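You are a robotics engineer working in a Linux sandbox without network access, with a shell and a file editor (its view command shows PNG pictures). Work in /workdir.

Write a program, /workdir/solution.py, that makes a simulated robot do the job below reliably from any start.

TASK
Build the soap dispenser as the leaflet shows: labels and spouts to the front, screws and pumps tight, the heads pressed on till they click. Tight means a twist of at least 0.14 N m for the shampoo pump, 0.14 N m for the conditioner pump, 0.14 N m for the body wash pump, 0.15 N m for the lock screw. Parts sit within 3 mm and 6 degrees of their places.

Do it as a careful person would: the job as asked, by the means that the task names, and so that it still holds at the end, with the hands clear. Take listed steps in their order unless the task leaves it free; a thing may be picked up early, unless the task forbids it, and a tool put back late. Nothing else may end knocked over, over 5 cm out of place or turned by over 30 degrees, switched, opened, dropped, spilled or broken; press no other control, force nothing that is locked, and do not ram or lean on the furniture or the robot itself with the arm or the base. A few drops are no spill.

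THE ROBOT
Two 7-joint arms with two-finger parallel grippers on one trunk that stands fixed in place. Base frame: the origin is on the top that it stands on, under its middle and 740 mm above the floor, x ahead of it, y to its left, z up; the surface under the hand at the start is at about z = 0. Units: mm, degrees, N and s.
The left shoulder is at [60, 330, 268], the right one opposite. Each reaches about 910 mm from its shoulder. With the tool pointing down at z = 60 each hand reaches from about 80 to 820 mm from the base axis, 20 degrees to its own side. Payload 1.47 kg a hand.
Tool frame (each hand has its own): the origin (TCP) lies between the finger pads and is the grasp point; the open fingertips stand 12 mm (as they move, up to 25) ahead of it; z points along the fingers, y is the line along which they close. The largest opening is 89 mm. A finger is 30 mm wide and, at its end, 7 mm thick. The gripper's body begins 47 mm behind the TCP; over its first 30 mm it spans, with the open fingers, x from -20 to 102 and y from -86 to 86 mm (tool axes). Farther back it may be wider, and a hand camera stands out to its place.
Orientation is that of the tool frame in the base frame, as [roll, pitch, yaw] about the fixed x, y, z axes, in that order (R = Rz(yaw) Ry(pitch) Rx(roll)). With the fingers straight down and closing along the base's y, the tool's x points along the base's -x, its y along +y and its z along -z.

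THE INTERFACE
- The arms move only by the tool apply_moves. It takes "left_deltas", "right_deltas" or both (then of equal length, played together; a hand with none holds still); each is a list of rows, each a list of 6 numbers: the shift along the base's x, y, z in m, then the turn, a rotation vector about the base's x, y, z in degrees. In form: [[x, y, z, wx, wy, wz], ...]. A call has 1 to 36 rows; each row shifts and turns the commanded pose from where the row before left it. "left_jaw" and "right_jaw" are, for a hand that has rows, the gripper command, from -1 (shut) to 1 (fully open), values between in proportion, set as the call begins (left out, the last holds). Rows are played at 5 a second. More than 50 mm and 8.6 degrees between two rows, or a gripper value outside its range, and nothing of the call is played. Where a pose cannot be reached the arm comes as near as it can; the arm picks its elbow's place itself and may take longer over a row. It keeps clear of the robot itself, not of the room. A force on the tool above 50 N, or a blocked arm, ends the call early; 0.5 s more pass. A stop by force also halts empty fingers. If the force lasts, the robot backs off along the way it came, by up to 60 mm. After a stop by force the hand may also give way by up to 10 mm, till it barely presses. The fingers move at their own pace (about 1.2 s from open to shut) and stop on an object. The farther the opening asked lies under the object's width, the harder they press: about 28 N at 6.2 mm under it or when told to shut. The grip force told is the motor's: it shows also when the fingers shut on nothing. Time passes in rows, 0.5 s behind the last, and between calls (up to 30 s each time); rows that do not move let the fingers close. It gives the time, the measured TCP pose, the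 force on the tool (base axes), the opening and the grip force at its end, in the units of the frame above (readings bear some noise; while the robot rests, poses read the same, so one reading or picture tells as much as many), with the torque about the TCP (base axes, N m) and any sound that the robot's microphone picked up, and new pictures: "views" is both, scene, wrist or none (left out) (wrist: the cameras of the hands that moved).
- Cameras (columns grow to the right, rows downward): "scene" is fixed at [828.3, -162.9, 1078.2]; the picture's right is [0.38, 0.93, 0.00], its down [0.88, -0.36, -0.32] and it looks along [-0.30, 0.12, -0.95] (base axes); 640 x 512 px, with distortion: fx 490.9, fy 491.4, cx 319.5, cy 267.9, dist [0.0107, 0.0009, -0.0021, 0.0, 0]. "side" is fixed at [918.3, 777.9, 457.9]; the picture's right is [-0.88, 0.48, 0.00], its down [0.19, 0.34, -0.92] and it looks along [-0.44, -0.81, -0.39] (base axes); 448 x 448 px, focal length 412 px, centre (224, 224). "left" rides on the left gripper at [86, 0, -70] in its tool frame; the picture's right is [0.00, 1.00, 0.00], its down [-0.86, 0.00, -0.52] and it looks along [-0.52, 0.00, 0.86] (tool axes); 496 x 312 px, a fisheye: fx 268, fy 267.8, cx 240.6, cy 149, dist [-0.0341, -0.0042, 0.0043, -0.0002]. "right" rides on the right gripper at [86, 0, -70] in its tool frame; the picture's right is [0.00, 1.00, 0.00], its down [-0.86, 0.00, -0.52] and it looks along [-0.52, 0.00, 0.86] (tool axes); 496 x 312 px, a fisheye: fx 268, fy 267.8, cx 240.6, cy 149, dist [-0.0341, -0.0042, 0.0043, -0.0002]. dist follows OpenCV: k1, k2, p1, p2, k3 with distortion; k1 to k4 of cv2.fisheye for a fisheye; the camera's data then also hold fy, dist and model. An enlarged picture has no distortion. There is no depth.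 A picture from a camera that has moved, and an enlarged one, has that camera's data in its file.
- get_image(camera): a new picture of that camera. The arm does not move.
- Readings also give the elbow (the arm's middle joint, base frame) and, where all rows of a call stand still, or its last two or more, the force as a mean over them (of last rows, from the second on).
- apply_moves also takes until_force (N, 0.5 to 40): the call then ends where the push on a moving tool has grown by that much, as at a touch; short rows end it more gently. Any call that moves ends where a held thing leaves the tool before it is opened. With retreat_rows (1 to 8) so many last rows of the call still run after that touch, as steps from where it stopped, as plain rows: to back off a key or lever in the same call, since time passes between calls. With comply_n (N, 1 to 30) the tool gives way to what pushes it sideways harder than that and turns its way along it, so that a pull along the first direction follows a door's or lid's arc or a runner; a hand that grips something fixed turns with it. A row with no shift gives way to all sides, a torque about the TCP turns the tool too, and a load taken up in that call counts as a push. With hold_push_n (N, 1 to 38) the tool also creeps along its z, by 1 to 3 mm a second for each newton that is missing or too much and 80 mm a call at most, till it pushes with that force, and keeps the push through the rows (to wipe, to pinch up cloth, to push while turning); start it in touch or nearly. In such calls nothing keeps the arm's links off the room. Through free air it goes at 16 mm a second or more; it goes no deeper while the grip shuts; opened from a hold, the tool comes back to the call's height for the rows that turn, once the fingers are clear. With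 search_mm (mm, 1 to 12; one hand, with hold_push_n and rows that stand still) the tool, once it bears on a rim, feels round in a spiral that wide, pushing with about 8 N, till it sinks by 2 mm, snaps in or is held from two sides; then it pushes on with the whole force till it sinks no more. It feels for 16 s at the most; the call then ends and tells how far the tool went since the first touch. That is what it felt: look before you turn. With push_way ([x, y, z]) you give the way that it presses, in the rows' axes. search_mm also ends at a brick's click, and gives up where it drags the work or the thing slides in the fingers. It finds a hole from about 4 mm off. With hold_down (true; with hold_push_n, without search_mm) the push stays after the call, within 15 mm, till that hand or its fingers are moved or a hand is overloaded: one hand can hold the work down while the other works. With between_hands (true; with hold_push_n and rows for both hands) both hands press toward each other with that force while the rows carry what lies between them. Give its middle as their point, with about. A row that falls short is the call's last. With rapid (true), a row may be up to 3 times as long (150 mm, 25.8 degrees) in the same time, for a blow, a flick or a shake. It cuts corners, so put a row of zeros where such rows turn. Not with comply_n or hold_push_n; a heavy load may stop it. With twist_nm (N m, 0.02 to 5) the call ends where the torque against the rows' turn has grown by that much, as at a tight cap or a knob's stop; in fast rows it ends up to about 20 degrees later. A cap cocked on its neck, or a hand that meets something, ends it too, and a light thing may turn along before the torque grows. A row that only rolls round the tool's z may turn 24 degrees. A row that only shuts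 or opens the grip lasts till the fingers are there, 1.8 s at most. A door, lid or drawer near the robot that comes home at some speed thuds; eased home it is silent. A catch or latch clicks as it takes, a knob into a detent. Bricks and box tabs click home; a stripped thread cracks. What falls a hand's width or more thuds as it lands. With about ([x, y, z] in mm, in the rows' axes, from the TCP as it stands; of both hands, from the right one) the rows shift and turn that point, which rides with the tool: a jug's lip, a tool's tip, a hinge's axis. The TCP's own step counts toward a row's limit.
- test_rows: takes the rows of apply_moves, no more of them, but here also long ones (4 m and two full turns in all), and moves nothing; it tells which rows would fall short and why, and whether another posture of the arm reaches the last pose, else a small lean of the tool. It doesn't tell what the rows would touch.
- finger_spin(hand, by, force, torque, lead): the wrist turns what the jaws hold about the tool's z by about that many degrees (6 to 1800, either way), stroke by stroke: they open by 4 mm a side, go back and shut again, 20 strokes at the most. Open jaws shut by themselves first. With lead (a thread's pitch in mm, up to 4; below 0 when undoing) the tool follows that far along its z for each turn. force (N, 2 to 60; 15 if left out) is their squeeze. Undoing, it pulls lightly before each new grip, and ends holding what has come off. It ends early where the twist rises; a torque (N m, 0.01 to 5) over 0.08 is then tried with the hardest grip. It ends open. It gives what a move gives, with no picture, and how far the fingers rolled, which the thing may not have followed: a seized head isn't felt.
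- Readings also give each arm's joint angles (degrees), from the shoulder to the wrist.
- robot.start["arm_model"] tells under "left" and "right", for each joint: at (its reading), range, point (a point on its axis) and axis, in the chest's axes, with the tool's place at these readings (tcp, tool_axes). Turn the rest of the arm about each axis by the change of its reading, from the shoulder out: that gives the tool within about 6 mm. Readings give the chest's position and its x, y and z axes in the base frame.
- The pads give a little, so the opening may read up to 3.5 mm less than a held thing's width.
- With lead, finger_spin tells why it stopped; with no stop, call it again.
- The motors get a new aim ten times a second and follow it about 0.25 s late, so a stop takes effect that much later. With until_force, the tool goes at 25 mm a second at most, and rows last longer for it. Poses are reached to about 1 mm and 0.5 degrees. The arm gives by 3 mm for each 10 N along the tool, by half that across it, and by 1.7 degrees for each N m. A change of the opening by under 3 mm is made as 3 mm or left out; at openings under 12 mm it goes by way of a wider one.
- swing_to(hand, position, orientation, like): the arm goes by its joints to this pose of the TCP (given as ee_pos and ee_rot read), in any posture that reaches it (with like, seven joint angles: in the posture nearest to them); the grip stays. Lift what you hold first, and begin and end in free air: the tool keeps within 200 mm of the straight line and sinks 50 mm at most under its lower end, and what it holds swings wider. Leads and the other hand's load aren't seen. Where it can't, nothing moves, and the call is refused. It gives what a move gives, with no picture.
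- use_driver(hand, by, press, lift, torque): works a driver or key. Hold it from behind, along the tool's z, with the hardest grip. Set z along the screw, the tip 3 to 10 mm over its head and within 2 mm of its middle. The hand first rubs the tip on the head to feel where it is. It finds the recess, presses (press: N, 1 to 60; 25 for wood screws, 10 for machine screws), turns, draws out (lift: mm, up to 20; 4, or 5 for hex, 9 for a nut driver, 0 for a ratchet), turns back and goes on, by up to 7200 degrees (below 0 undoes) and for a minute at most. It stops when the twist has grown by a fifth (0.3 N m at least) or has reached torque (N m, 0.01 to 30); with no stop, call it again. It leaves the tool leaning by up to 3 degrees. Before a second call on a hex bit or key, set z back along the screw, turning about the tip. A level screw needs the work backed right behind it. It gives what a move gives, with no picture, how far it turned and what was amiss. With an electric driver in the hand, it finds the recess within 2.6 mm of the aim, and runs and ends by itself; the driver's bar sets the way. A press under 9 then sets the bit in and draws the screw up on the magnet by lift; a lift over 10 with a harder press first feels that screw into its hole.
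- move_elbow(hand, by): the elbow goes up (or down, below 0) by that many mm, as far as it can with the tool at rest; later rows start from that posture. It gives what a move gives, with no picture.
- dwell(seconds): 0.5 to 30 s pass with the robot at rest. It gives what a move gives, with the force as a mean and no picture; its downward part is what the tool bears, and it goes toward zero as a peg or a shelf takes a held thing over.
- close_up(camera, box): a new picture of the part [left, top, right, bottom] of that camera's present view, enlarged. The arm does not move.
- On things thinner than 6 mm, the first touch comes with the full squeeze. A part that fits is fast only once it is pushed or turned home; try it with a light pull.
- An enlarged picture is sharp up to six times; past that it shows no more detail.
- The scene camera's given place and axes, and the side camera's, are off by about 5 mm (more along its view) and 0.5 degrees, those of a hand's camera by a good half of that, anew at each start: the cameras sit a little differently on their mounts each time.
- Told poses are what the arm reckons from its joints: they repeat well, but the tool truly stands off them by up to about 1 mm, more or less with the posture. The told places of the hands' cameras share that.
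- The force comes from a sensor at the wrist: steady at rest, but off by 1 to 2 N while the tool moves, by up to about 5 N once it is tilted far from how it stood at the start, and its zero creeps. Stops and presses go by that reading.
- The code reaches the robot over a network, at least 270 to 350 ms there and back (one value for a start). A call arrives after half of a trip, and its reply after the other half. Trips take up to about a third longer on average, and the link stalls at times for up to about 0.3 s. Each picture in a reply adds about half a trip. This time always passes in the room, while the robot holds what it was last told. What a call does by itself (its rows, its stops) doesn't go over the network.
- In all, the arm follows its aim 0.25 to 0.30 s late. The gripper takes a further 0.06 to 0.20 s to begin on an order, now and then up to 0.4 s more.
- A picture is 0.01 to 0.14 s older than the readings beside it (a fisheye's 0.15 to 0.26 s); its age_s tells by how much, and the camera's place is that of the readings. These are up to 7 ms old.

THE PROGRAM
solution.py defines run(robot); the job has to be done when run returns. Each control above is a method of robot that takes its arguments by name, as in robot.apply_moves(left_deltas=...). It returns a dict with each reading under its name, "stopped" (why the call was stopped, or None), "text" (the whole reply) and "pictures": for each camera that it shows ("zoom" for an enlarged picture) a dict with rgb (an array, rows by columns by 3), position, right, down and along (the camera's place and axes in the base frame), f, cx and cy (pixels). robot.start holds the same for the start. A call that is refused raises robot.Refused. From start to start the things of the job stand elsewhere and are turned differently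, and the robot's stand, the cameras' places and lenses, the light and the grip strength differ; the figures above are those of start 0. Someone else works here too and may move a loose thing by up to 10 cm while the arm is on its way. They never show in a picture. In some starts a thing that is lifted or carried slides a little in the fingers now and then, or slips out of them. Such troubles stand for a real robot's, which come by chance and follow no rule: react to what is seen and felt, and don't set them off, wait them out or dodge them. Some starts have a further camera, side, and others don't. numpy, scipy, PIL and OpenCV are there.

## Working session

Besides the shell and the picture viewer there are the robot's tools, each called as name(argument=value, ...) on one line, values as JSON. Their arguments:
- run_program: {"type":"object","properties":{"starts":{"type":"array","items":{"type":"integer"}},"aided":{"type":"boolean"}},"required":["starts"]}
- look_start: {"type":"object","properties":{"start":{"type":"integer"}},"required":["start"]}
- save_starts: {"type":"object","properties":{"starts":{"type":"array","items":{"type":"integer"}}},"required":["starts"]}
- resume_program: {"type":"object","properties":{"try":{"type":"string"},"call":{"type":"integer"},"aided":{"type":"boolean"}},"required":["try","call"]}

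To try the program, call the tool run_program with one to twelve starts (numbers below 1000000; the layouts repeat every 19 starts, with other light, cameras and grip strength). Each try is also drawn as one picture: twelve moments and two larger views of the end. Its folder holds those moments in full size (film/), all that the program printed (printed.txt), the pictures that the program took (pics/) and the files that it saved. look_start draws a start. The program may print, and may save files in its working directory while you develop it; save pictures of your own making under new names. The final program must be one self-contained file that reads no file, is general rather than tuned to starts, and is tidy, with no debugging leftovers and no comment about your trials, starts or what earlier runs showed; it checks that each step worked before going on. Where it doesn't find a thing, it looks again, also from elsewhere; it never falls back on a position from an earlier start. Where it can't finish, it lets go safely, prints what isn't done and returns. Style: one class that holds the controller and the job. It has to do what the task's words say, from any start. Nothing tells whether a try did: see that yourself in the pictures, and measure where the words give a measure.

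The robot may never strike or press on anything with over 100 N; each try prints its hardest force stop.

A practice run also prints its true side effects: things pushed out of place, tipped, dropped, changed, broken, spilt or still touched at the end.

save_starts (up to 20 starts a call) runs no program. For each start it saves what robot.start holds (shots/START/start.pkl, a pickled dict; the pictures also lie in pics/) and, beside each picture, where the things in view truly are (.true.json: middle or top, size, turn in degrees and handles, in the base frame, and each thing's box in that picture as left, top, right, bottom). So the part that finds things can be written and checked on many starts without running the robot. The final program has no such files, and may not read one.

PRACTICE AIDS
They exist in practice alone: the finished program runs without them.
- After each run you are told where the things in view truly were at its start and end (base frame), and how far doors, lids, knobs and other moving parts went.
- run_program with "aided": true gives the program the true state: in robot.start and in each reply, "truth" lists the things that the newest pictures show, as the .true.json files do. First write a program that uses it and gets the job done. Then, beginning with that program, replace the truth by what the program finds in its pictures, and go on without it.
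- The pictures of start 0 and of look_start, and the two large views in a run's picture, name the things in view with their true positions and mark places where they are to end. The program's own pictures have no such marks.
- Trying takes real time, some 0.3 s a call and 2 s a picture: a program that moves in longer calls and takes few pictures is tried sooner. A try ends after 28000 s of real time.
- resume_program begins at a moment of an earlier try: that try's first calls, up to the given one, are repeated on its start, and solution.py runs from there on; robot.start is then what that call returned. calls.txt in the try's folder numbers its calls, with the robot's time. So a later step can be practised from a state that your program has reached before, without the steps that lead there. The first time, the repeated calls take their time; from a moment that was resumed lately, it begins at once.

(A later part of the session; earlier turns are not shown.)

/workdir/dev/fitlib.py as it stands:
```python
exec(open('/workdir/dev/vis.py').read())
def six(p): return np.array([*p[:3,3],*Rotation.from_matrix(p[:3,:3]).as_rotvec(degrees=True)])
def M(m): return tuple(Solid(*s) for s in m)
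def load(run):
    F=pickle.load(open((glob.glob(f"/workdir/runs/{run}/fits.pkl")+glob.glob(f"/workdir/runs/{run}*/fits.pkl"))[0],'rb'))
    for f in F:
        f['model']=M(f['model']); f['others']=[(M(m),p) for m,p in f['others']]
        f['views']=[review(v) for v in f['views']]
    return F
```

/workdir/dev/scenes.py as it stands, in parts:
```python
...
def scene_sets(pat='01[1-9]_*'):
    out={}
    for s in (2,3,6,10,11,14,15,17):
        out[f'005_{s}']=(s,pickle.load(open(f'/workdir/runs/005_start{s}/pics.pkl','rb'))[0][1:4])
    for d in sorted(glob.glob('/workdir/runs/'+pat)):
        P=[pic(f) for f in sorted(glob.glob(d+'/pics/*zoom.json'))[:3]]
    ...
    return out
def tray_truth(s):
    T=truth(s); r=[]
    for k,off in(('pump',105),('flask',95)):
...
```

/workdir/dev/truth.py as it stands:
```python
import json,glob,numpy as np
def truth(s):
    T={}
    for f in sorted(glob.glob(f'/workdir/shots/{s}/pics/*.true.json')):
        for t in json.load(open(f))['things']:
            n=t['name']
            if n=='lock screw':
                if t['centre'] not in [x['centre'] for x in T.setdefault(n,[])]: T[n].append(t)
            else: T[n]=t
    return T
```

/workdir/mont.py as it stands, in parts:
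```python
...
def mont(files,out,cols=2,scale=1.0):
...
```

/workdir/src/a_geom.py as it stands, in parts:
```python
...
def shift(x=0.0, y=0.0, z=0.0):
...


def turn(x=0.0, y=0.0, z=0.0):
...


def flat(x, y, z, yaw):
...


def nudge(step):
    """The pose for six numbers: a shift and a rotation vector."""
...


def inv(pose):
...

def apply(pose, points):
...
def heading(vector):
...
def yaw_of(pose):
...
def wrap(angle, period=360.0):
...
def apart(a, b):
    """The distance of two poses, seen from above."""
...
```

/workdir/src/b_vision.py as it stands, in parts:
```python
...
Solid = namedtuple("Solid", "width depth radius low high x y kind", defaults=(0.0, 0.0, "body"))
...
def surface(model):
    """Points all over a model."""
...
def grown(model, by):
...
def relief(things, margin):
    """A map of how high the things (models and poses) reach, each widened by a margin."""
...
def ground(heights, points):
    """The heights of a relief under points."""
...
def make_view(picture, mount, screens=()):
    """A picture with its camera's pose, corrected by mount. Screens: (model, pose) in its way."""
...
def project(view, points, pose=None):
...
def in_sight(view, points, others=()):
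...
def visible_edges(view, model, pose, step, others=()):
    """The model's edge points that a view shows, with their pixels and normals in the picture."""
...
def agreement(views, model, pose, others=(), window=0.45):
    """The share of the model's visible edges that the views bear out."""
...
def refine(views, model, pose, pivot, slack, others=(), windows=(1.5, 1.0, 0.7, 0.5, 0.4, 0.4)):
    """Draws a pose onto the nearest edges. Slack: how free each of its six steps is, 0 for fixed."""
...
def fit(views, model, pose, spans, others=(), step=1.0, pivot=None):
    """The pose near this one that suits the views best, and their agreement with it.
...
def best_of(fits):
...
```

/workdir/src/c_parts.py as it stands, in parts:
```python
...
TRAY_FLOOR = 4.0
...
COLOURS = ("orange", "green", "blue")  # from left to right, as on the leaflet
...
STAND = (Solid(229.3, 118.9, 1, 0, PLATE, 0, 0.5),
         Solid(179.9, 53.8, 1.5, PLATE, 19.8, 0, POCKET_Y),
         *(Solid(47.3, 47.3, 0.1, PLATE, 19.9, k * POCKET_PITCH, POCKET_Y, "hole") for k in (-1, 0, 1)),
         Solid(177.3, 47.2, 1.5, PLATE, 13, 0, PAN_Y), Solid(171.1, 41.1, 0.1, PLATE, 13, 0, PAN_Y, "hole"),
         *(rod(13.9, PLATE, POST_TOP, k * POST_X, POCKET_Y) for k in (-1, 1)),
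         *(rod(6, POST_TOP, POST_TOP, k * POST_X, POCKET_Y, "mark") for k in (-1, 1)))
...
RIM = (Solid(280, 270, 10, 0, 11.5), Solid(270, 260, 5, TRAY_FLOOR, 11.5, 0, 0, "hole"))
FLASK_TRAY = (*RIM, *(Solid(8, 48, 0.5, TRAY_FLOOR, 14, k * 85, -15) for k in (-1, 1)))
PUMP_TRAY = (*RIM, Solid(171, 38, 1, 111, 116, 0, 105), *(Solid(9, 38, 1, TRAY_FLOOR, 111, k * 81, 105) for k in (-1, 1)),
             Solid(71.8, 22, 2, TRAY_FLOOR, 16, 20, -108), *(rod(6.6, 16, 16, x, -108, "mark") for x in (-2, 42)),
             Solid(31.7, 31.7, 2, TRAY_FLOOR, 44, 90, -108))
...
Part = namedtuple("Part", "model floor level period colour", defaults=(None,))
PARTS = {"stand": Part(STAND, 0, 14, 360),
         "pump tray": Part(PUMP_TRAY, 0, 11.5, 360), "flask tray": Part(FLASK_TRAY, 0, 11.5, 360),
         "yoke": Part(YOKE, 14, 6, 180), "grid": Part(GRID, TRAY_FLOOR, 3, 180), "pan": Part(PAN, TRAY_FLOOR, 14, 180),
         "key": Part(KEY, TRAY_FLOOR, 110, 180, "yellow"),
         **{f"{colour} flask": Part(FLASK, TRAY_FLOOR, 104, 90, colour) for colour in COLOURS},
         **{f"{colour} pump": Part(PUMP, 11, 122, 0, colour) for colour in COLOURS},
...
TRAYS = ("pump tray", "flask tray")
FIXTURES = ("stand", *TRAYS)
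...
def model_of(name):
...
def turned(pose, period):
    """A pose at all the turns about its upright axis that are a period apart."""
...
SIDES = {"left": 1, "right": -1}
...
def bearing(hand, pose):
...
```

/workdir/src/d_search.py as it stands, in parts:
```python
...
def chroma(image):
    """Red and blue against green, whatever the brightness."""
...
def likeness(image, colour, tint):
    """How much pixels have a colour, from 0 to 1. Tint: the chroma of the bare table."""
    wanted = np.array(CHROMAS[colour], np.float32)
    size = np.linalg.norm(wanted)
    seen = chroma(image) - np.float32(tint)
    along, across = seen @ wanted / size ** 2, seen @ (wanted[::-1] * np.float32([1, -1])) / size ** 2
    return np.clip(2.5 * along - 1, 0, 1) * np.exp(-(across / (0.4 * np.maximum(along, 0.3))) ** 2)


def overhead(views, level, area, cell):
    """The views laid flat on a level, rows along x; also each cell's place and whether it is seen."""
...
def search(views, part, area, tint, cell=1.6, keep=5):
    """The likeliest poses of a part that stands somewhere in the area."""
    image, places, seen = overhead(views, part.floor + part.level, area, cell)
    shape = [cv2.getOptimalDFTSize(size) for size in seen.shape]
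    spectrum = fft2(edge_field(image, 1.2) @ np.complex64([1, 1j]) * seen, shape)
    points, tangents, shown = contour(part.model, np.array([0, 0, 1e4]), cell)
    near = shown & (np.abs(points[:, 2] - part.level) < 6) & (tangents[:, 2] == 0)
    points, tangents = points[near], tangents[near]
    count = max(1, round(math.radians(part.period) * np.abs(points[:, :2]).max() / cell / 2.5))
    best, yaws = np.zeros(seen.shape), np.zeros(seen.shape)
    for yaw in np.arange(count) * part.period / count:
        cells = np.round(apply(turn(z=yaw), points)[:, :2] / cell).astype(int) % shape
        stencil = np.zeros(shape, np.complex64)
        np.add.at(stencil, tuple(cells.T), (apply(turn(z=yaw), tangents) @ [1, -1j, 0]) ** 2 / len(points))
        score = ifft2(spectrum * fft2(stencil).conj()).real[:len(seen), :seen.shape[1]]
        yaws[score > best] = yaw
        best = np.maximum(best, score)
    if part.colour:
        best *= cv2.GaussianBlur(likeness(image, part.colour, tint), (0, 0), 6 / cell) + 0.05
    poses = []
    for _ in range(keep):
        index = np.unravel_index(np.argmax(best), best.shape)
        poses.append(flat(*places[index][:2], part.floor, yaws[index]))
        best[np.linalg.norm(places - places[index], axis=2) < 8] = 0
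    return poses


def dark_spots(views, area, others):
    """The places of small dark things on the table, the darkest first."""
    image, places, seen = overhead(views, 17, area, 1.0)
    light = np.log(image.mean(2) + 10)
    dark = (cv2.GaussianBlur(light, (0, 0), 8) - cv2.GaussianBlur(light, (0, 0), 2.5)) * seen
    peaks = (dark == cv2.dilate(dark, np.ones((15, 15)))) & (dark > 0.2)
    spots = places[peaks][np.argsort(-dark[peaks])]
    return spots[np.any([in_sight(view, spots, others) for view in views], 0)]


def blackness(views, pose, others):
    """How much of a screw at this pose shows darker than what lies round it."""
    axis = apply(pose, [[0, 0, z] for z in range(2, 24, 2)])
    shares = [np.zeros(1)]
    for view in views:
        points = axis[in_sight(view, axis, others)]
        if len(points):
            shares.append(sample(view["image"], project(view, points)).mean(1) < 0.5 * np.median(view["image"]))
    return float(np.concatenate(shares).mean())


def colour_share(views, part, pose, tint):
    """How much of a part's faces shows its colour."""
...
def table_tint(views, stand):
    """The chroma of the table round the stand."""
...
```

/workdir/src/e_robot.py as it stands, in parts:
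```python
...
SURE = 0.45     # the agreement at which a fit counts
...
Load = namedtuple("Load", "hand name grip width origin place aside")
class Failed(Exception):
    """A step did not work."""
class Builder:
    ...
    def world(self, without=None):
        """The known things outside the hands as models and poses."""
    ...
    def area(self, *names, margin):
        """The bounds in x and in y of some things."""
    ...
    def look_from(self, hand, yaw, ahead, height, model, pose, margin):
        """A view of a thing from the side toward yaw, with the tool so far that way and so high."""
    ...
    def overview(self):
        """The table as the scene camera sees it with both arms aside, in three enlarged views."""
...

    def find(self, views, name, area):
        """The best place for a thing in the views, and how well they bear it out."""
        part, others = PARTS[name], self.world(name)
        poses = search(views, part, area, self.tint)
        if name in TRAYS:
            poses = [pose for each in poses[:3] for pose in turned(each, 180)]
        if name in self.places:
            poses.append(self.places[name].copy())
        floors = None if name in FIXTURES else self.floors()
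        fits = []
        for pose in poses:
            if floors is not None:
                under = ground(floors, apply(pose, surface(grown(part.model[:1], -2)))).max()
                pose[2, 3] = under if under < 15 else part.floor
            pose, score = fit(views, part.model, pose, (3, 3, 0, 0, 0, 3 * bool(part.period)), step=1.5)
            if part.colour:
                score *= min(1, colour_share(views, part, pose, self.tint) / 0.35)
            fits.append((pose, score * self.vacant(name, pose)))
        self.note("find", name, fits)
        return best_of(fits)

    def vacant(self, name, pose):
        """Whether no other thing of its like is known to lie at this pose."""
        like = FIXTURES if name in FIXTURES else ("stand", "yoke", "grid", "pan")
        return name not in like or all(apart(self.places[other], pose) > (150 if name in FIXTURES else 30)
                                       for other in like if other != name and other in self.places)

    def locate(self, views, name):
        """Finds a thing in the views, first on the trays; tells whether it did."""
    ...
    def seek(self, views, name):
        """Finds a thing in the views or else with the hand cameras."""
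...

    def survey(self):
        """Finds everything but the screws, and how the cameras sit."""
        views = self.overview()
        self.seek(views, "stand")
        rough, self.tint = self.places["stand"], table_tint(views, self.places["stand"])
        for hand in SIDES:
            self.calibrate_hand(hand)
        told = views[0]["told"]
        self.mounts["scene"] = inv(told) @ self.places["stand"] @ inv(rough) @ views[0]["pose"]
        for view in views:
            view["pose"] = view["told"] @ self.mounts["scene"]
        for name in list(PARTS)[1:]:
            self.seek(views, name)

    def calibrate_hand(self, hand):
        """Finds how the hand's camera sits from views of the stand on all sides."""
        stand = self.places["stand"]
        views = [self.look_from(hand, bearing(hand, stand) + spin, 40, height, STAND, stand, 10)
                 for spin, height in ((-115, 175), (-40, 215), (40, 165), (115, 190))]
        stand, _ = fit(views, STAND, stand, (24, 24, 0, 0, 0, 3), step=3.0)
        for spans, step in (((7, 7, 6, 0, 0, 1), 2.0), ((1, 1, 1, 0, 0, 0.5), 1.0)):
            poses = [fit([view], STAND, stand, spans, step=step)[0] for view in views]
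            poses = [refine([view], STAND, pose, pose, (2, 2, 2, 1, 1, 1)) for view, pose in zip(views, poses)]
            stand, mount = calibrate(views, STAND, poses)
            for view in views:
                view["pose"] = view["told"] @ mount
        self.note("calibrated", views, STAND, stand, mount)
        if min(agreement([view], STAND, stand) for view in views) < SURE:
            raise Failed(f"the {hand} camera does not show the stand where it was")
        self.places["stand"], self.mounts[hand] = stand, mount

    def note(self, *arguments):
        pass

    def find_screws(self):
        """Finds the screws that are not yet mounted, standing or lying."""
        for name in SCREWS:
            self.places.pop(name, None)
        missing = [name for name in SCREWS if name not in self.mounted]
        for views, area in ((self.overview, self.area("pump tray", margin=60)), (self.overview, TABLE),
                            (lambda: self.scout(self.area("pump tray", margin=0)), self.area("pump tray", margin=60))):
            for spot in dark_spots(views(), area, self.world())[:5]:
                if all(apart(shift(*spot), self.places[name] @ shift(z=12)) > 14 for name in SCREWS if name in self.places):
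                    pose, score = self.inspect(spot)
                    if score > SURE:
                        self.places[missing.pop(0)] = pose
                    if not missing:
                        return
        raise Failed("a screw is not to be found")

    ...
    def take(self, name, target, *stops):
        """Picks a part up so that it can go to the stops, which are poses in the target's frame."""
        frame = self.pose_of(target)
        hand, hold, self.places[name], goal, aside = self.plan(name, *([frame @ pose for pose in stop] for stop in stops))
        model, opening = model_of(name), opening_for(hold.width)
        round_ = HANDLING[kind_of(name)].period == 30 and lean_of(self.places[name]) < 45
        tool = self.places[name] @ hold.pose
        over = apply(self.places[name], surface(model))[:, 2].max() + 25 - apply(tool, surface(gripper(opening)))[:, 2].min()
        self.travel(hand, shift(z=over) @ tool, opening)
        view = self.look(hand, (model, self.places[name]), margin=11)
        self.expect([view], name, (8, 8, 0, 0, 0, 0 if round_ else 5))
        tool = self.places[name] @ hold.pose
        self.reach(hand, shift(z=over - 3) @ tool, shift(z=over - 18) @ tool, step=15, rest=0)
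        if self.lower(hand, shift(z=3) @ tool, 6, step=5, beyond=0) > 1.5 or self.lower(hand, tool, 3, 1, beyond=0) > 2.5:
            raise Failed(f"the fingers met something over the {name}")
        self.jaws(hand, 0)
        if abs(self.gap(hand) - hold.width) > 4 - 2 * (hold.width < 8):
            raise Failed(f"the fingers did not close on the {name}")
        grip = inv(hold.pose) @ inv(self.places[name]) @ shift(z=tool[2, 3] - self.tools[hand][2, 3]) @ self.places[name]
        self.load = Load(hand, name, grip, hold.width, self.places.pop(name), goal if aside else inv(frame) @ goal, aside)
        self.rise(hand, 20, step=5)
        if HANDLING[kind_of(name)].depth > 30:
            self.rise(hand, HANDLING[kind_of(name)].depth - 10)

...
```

```bash
cd /workdir; python3 - <<'E'
s=open('/workdir/src/e_robot.py').read()
s=s.replace('''        grip = inv(hold.pose) @ inv(self.places[name]) @ shift(z=tool[2, 3] - self.tools[hand][2, 3]) @ self.places[name]
        self.load = Load(hand, name, grip, hold.width, self.places.pop(name), goal if aside else inv(frame) @ goal, aside)
''','''        origin = self.places.pop(name)
        self.load = Load(hand, name, inv(self.tools[hand]) @ origin, hold.width, origin, goal if aside else inv(frame) @ goal, aside)
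''')
open('/workdir/src/e_robot.py','w').write(s)
E
cat > dev/s3.py <<'E'
exec(open('/workdir/dev/scenes.py').read()); exec(open('/workdir/src/e_robot.py').read())
NM={'stand':'dispenser stand','yoke':'bottle yoke','grid':'drip grid','pan':'drip pan'}
for c,n in zip(COLOURS,('shampoo','conditioner','body wash')): NM.update({c+' flask':n+' flask',c+' pump':n+' pump',c+' head':n+' pump head'})
def true_places(s):
    T=truth(s); A,B=tray_truth(s); P={'pump tray':A,'flask tray':B@shift(0,15),'key':A@shift(90,-108,4)}
    for k,n in NM.items():
        t=T[n]; p=flat(*t['centre'][:2],t['foot_top_z'][0],t['yaw'])
        if 'head' in k: p=p@turn(z=-90)@shift(-17.5)
        P[k]=p
    return P
if __name__=='__main__':
  D=scene_sets(sys.argv[1] if len(sys.argv)>1 else '01[12]_*')
  for k,(s,P) in D.items():
    b=Builder.__new__(Builder); b.places={}; b.mounted={}; b.load=None; b.tint=None; TP=true_places(s); t=time.time()
    last={}
    def note(w,name,fits): last[name]=fits
    b.note=note
    V=[make_view(p,np.eye(4)) for p in P]; b.locate(V,'stand'); R=b.places['stand']; b.tint=table_tint(V,R)
    for v in V: v['pose']=TP['stand']@inv(R)@v['told']
    b.places['stand']=TP['stand']; out=[]
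    for n in PARTS:
        ok=n=='stand' or b.locate(V,n); ref=R if n=='stand' else TP[n]
        f=last[n]; best=best_of(f); e=apart(best[0],ref); wrong=max([x[1] for x in f if apart(x[0],ref)>12 or ('tray' in n and abs(wrap(yaw_of(x[0])-yaw_of(ref)))>10)]+[0])
        out.append(f"{''.join(w[0] for w in n.split()) if ' ' in n else n[:2]}{best[1]*100:.0f}/{wrong*100:.0f}"+(f'!{e:.0f}' if e>5 or not ok else '')+(f'Y' if n!='stand' and PARTS[n].period and abs(wrap(yaw_of(best[0])-yaw_of(ref),PARTS[n].period))>4 else ''))
    sp=dark_spots(V,b.area('pump tray',margin=60),b.world()); S=np.array([x['centre'][:2] for x in truth(s)['lock screw']])
    print(k,' '.join(out),'spots',[int(np.linalg.norm(S-p[:2],axis=1).min()) for p in sp[:6]],f'{time.time()-t:.0f}s',flush=True)
E
timeout 570 python3 dev/s3.py
```

```text
005_2 st91/59 pt74/53 ft58/56 yo74/48 gr94/69 pa72/50 ke77/47 of81/19 gf89/4 bf79/31 op74/33 gp76/38 bp69/33 oh75/65 gh77/51 bh78/59 spots [7, 7, 235, 234, 218, 243] 37s
005_3 st87/54 pt75/58 ft72/69 yo85/53 gr88/66 pa93/50 ke72/44 of79/18 gf89/5 bf88/19 op76/34 gp76/37 bp74/37 oh75/42 gh78/53 bh75/48 spots [4, 250, 3, 233, 297, 226] 37s
005_6 st83/52 pt74/55 ft63/59 yo73/48 gr90/72 pa94/65 ke77/48 of89/35 gf83/6 bf88/24 op75/34 gp76/36 bp73/33 oh79/50 gh81/40 bh82/52 spots [5, 246, 227, 227, 211, 225] 38s
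005_10 st67/49 pt67/48!6 ft53/53!7Y yo68/45 gr94/75 pa66/66!12 ke68/49!6 of85/16 gf69/34!9 bf63/63!12Y op74/37!6 gp71/36!6 bp72/39 oh78/56!5 gh73/44 bh73/55 spots [235, 213, 238, 224, 235, 6] 47s
005_11 st74/49 pt58/47 ft57/53 yo82/57 gr95/68 pa63/63!37 ke69/40 of88/13 gf81/35 bf83/28 op76/34 gp76/39 bp78/37 oh75/55 gh78/40 bh74/52 spots [220, 223, 242, 207, 1, 222] 39s
005_14 st89/62 pt74/53 ft67/62 yo83/59 gr96/68 pa67/61 ke63/36 of91/11 gf80/6 bf90/32 op67/36 gp66/34 bp57/42 oh79/60 gh74/45 bh75/49 spots [3, 210, 209, 225, 208, 31] 39s
005_15 st91/59 pt75/50 ft63/59 yo71/44 gr96/71 pa92/55 ke74/43 of87/24 gf76/5 bf88/30 op75/35 gp75/37 bp77/31 oh79/54 gh75/47 bh75/53 spots [6, 222, 2, 205, 221, 195] 45s
005_17 st84/51 pt81/62 ft64/62 yo98/66 gr94/71 pa77/69 ke74/51 of15/15!552Y gf85/0 bf85/0 op64/26 gp58/31 bp60/34 oh74/50 gh76/43 bh75/42 spots [6, 5, 89, 211, 116, 141] 39s
011_4 st83/55 pt68/55 ft65/63 yo93/66 gr89/72 pa91/58 ke69/48 of83/18 gf86/33 bf85/26 op72/39 gp72/35 bp71/34 oh76/52 gh73/46 bh74/48 spots [7, 7, 222, 223, 224, 94] 36s
011_5 st82/53 pt74/52 ft68/66 yo89/65 gr96/68 pa73/51!6 ke58/48 of85/14 gf77/6 bf85/34 op73/34 gp69/28 bp76/33 oh85/48 gh76/42 bh75/53 spots [3, 220, 225, 215, 4, 219] 45s
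012_0 st72/51 pt58/45 ft54/52 yo91/59 gr92/70 pa63/47!5 ke70/39 of85/39 gf85/36 bf87/9 op74/39 gp70/36 bp70/38 oh79/53 gh74/52 bh73/57 spots [7, 6, 89, 95, 215, 105] 41s
012_1 st86/56 pt78/50 ft61/58 yo74/52 gr97/73 pa94/43 ke75/48 of91/24 gf91/5 bf91/13 op80/35 gp78/36 bp77/38 oh79/54 gh83/48 bh82/51 spots [174, 2, 0, 207, 238, 229] 39s
012_10 st70/52 pt61/49 ft52/52!7Y yo70/45 gr95/76 pa66/66!12 ke71/44!6 of88/17 gf70/33!9 bf66/66!13 op72/37!6 gp70/31!6 bp73/38 oh80/56!5 gh76/42 bh76/54 spots [237, 213, 235, 224, 6, 234] 34s
012_21 st89/58 pt76/61 ft73/73Y yo74/46 gr93/71 pa92/65 ke73/44 of83/22 gf81/5 bf86/15 op78/37 gp77/41 bp75/38 oh78/57 gh75/54 bh76/53 spots [8, 7, 219, 232, 88, 228] 28s
```

```bash
cd /workdir; cat > dev/s4.py <<'E'
__name__='x'; exec(open('/workdir/dev/s3.py').read())
D=scene_sets('012_start10'); ims=[]
for k,i in(('005_10',0),('005_11',0),('005_17',0),('005_10',2),('005_11',2),('005_14',2)):
    ims.append(D[k][1][i]['rgb'][...,::-1].copy())
mont(ims,'/tmp/a.png',3,.75)
E
python3 dev/s4.py
```

```text
(no output)
```

View /tmp/a.png

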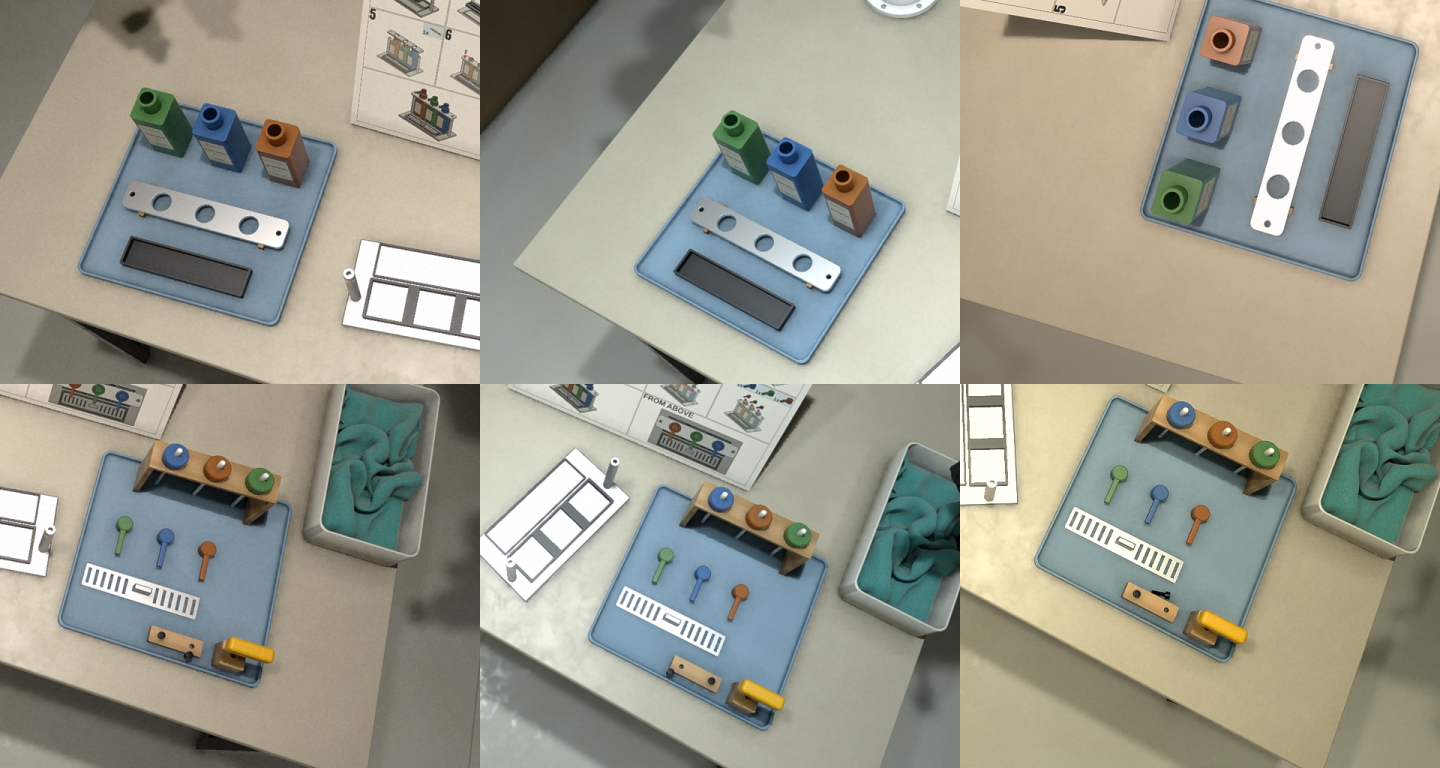

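```bash
cd /workdir; python3 - <<'E'
s=open('src/b_vision.py').read()
a=s.index('def calibrate')
s=s[:a]+'''def calibrate(sightings):
    """Finds a camera's mount, and the level poses of things that stand on the table.

    A sighting is a model and a list of views, each with the model's pose as that view shows it.
    """
    marks = [(index, view, visible_edges(view, model, pose, 8.0)[0], pose)
             for index, (model, seen) in enumerate(sightings) for view, pose in seen]

    def unpack(values):
        return nudge(values[:6]), [flat(x, y, 0, yaw) for x, y, yaw in values[6:].reshape(-1, 3)]

    def errors(values):
        mount, poses = unpack(values)
        offsets = [(project(view, apply(poses[index], points), view["told"] @ mount)
                    - project(view, apply(pose, points))).ravel() / math.sqrt(len(points))
                   for index, view, points, pose in marks]
        return np.concatenate([*offsets, values[:6] * [0.03, 0.03, 0.02, 0.3, 0.3, 0.3]])

    starts = [(*seen[0][1][:2, 3], yaw_of(seen[0][1])) for _, seen in sightings]
    return unpack(least_squares(errors, np.append(np.zeros(6), starts)).x)
'''
open('src/b_vision.py','w').write(s)
s=open('src/c_parts.py').read()
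s=s.replace('Solid(8, 48, 0.5, TRAY_FLOOR, 14, k * 85, -15)','Solid(8, 78, 0.5, TRAY_FLOOR, 14, k * 85)').replace('"flask tray": Part(FLASK_TRAY, 0, 11.5, 360)','"flask tray": Part(FLASK_TRAY, 0, 11.5, 180)').replace('Part(PUMP_TRAY, 0, 11.5, 360)','Part(PUMP_TRAY, 0, 11.5, 180)')
open('src/c_parts.py','w').write(s)
s=open('src/e_robot.py').read()
a=s.index('    def find(self'); b=s.index('    def vacant')
s=s[:a]+'''    def find(self, views, name, area):
        """The best place for a thing in the views, and how well they bear it out."""
        part = PARTS[name]
        poses = search(views, part, area, self.tint)
        if name == "pump tray":
            poses = [pose for each in poses[:4] for pose in turned(each, 180)]
        if name in self.places:
            poses.append(self.places[name].copy())
        floors = None if name in FIXTURES else self.floors()
        fits = []
        for pose in poses:
            if name in FIXTURES:
                pose, score = fit(views, part.model, pose, (4, 4, 9, 0, 0, 1.5), step=2.0)
            else:
                under = ground(floors, apply(pose, surface(grown(part.model[:1], -2)))).max()
                pose[2, 3] = under if under < 15 else part.floor
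                pose, score = fit(views, part.model, pose, (4.5, 4.5, 0, 0, 0, 4 * bool(part.period)), step=1.5)
            if part.colour:
                score *= min(1, colour_share(views, part, pose, self.tint) / 0.3)
            fits.append((flat(*pose[:2, 3], 0, yaw_of(pose)) if name in FIXTURES else pose, score * self.vacant(name, pose)))
        self.note("find", name, fits)
        return best_of(fits)

'''+s[b:]
a=s.index('    def survey(self'); b=s.index('    def note(')
s=s[:a]+'''    def survey(self):
        """Finds everything but the screws, and how the cameras sit."""
        views = self.overview()
        for name in FIXTURES:
            self.seek(views, name)
        self.calibrate("scene", FIXTURES, [views], 9)
        rough, self.tint = self.places["stand"], table_tint(views, self.places["stand"])
        for hand in SIDES:
            stand = self.places["stand"]
            close = [self.look_from(hand, bearing(hand, stand) + spin, 40, height, STAND, stand, 10)
                     for spin, height in ((-115, 175), (-40, 215), (40, 165), (115, 190))]
            self.places["stand"] = fit(close, STAND, stand, (24, 24, 0, 0, 0, 3), step=3.0)[0]
            self.calibrate(hand, ["stand"], [[view] for view in close], 6)
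        correction = self.places["stand"] @ inv(rough)
        for view in views:
            view["pose"] = correction @ view["pose"]
        self.mounts["scene"] = inv(views[0]["told"]) @ views[0]["pose"]
        for name in TRAYS:
            self.places[name] = correction @ self.places[name]
        for name in PARTS:
            if name not in FIXTURES:
                self.seek(views, name)

    def calibrate(self, camera, names, groups, span):
        """Finds how a camera sits from things on the table; each group of views is from one place."""
        for spans, step in (((span, span, span, 0, 0, 1), 2.0), ((1, 1, 1, 0, 0, 0.5), 1.0)):
            sightings = []
            for name in names:
                model, seen = model_of(name), []
                for views in groups:
                    pose = fit(views, model, self.places[name], spans, step=step)[0]
                    view = max(views, key=lambda each: len(visible_edges(each, model, pose, 8.0)[0]))
                    seen.append((view, refine(views, model, pose, pose, (2, 2, 2, 1, 1, 1))))
                sightings.append((model, seen))
            self.mounts[camera], poses = calibrate(sightings)
            self.places.update(zip(names, poses))
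            for view in sum(groups, []):
                view["pose"] = view["told"] @ self.mounts[camera]
        scores = [agreement(views, STAND, self.places["stand"]) for views in groups]
        self.note("calibrated", camera, self.mounts[camera], self.places["stand"], scores)
        if min(scores) < SURE:
            raise Failed(f"the {camera} camera does not show the stand where it was")

'''+s[b:]
s=s.replace('''for spot in dark_spots(views(), area, self.world())[:5]:''','''for spot in dark_spots(views(), area, self.world(), self.tint)[:5]:''')
open('src/e_robot.py','w').write(s)
s=open('src/d_search.py').read()
s=s.replace('np.clip(2.5 * along - 1, 0, 1) * np.exp(-(across / (0.4 * np.maximum(along, 0.3))) ** 2)','np.clip(2.5 * along - 0.5, 0, 1) * np.exp(-(across / (0.45 * np.maximum(along, 0.4))) ** 2)')
s=s.replace('(0, 0), 6 / cell) + 0.05','(0, 0), 6 / cell) + 0.2').replace('keep=5','keep=7')
a=s.index('def dark_spots'); b=s.index('def blackness')
s=s[:a]+'''def dark_spots(views, area, others, tint):
    """The places of small dark things in the open, the clearest first."""
    image, places, seen = overhead(views, 17, area, 1.0)
    light = np.log(image.mean(2) + 10)
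    dark = cv2.morphologyEx(light, cv2.MORPH_BLACKHAT, cv2.getStructuringElement(cv2.MORPH_ELLIPSE, (17, 17)))
    grey = np.exp(-((chroma(image) - np.float32(tint)) ** 2).sum(2) / 0.4 ** 2)
    dark = cv2.GaussianBlur(dark * grey, (0, 0), 3.0) * seen
    peaks = (dark == cv2.dilate(dark, np.ones((19, 19)))) & (dark > 0.1)
    spots = places[peaks][np.argsort(-dark[peaks])]
    spots = spots[ground(relief(others, 18), spots) < 100]
    return spots[np.any([in_sight(view, spots, others) for view in views], 0)]


'''+s[b:]
open('src/d_search.py','w').write(s)
s=open('dev/s3.py').read()
s=s.replace("def note(w,name,fits): last[name]=fits","def note(w,name,*f): last[name]=f[0]")
s=s.replace("""b.locate(V,'stand'); R=b.places['stand']; b.tint=table_tint(V,R)
    for v in V: v['pose']=TP['stand']@inv(R)@v['told']
    b.places['stand']=TP['stand']; out=[]""","""b.mounts={}; [b.locate(V,n) for n in FIXTURES]; b.calibrate('scene',FIXTURES,[V],9); R=b.places['stand']; b.tint=table_tint(V,R)
    y=heading(TP['pump tray'][:2,3]-TP['flask tray'][:2,3])-heading(b.places['pump tray'][:2,3]-b.places['flask tray'][:2,3])
    C=shift(*TP['stand'][:3,3])@turn(z=y)@shift(*-R[:3,3]); out=[f"yaw{wrap(yaw_of(C@R)-yaw_of(TP['stand'])):.1f}"]
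    for v in V: v['pose']=C@v['pose']
    for n in FIXTURES: b.places[n]=C@b.places[n]; last[n]=[(C@p,x) for p,x in last[n]]""")
s=s.replace("ok=n=='stand' or b.locate(V,n); ref=R if n=='stand' else TP[n]","ok=n in FIXTURES or b.locate(V,n); ref=TP[n]")
s=s.replace("('tray' in n and","('pump tray' in n and").replace("b.world()); S","b.world(),b.tint); S").replace("e>5 or not ok","e>(9 if n in FIXTURES else 3.5) or not ok")
s=s.replace("for k,(s,P) in D.items():","for k,(s,P) in list(D.items())[int(sys.argv[2])::int(sys.argv[3])]:")
open('dev/s3.py','w').write(s)
E
export OMP_NUM_THREADS=1 OPENBLAS_NUM_THREADS=1; (timeout 570 python3 dev/s3.py '01[12]_*' 0 2 > /tmp/o0 2>&1 & timeout 570 python3 dev/s3.py '01[12]_*' 1 2 > /tmp/o1 2>&1; wait); cat /tmp/o0 /tmp/o1
```

```text
005_2 yaw-0.3 st93/93!13 pt75/75!14 ft68/68!13 yo74/48 gr93/67 pa71/45 ke77/41 of79/33 gf85/39 bf78/33 op77/32 gp78/43 bp75/36 oh76/64 gh77/47 bh79/67 spots [2, 377, 360, 345, 93, 127] 52s
005_6 yaw0.3 st92/53 pt86/59 ft67/0 yo72/47 gr97/69 pa94/61 ke75/45 of90/35 gf81/7 bf89/31 op73/39 gp75/42 bp73/37 oh79/50 gh82/41 bh77/64 spots [4, 228, 350, 368, 361, 91] 45s
005_11 yaw0.4 st80/56 pt67/62 ft65/52 yo76/51 gr95/70 pa86/50 ke67/45 of84/33 gf75/43 bf79/34 op75/38 gp77/42 bp76/38 oh81/56 gh75/39 bh73/66 spots [1, 2, 349, 322, 67, 237] 49s
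005_15 yaw-0.1 st92/66 pt83/63 ft70/0 yo72/48 gr98/70 pa92/55 ke75/41 of87/34 gf76/6 bf84/35 op76/39 gp76/42 bp77/46 oh79/56 gh76/47 bh74/61 spots [2, 101, 94, 322, 45, 334] 51s
011_4 yaw-0.2 st85/58 pt83/55 ft68/40 yo83/57 gr95/65 pa90/57 ke65/51 of82/29 gf86/7 bf86/32 op73/39 gp74/39 bp72/39 oh79/52 gh81/46 bh75/46 spots [3, 342, 354, 115, 124, 241] 42s
012_0 yaw0.3 st79/53 pt76/55 ft65/43 yo81/49 gr91/68 pa72/60 ke68/43 of84/37 gf81/4 bf87/29 op76/40 gp71/36 bp72/37 oh77/58 gh75/52 bh74/55 spots [96, 94, 4, 229, 91, 18] 42s
012_10 yaw-0.4 st79/60 pt78/56!9 ft61/61!13 yo70/48 gr96/68 pa89/54 ke76/46 of85/30 gf76/8 bf84/32 op78/40 gp75/40 bp78/37 oh79/62 gh78/43 bh75/61 spots [2, 0, 68, 319, 333, 352] 42s
012_25 yaw0.3 st90/64 pt82/66 ft77/0 yo94/70 gr97/79 pa59/53 ke88/64 of90/28 gf85/26 bf89/37 op70/39 gp70/38 bp77/32 oh84/53 gh87/45 bh89/61 spots [2, 366, 377, 383, 351, 187] 37s
012_27 yaw-0.4 st87/63 pt81/57 ft67/56 yo74/49 gr95/65 pa91/58 ke74/47 of81/29 gf74/7 bf80/25 op74/36 gp75/40 bp73/42 oh74/52 gh76/45 bh70/49 spots [9, 324, 331, 30, 122, 101] 41s
012_3 yaw0.1 st86/54!10 pt83/59!10 ft70/53!9 yo78/51 gr90/63 pa93/45 ke73/42 of85/40 gf86/25 bf84/30 op79/34 gp77/38 bp78/38 oh75/43 gh80/53 bh74/55 spots [5, 297, 369, 357, 30, 44] 39s
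012_5 yaw-0.4 st81/60 pt74/59 ft76/0 yo91/65 gr96/71 pa81/52 ke63/50 of88/28 gf79/8 bf86/37 op73/38 gp69/42 bp73/40 oh84/55 gh76/42 bh76/55 spots [348, 2, 55, 51, 53, 87] 36s
005_3 yaw0.1 st91/56!10 pt82/59!11 ft69/54!11 yo85/54 gr89/62 pa93/51 ke70/35 of84/28 gf84/23 bf86/28 op79/34 gp80/39 bp78/35 oh75/43 gh77/52 bh74/55 spots [4, 297, 254, 363, 372, 40] 48s
005_10 yaw-0.4 st80/52 pt78/55 ft66/57!9 yo70/46 gr96/69 pa90/55 ke71/46 of84/30 gf76/6 bf82/32 op78/42 gp75/41 bp78/37 oh79/62 gh75/44 bh73/62 spots [1, 0, 61, 319, 115, 108] 45s
005_14 yaw-0.2 st91/85!12 pt77/58!11 ft68/56!10 yo87/60 gr97/68 pa82/60 ke62/32 of84/40 gf77/47 bf81/37 op75/39 gp73/47 bp74/41 oh78/57 gh80/45 bh74/54 spots [3, 33, 317, 79, 327, 334] 48s
005_17 yaw-0.2 st86/61!10 pt79/60!10 ft66/48!10 yo97/66 gr93/70 pa77/68 ke71/55 of28/28!554Y gf82/0 bf85/50 op65/40 gp63/34 bp60/34 oh74/51 gh76/41 bh76/47 spots [4, 367, 178, 201, 355, 158] 51s
011_5 yaw-0.4 st81/60 pt74/60 ft75/45 yo92/65 gr96/71 pa80/52 ke62/52 of88/28 gf79/8 bf86/38 op73/37 gp69/41 bp75/33 oh85/56 gh76/42 bh76/55 spots [348, 2, 50, 53, 87, 59] 46s
012_1 yaw0.4 st86/58!10 pt75/63!9 ft68/50!10 yo71/52 gr97/73 pa94/47 ke73/48 of92/46 gf92/13 bf90/29 op78/36 gp77/41 bp77/39 oh79/59 gh78/48 bh83/55 spots [172, 3, 3, 138, 230, 332] 45s
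012_21 yaw-0.3 st89/59 pt81/59 ft70/0 yo74/47 gr96/71 pa92/66 ke76/45 of85/30 gf85/8 bf90/25 op78/40 gp77/40 bp74/37 oh78/56 gh76/54 bh77/52 spots [6, 379, 345, 352, 363, 245] 39s
012_26 yaw-0.2 st87/87!17 pt70/70!18 ft67/67!17 yo75/50 gr96/68 pa89/57 ke59/40 of86/26 gf82/29 bf85/37 op73/36 gp73/40 bp77/37 oh80/58 gh75/42 bh77/52 spots [357, 3, 87, 51, 57, 261] 36s
012_28 yaw-0.0 st80/53 pt80/57 ft68/51 yo73/54 gr94/67 pa86/50 ke68/48 of90/36 gf84/21 bf89/42 op77/43 gp74/43 bp74/38 oh79/63 gh79/52 bh85/61 spots [315, 3, 2, 335, 335, 60] 44s
012_4 yaw-0.2 st85/58 pt83/55 ft67/51 yo83/57 gr95/65 pa90/57 ke64/51 of82/30 gf86/7 bf86/32 op74/38 gp74/39 bp72/39 oh79/52 gh81/45 bh75/46 spots [3, 342, 354, 115, 125, 241] 40s
```

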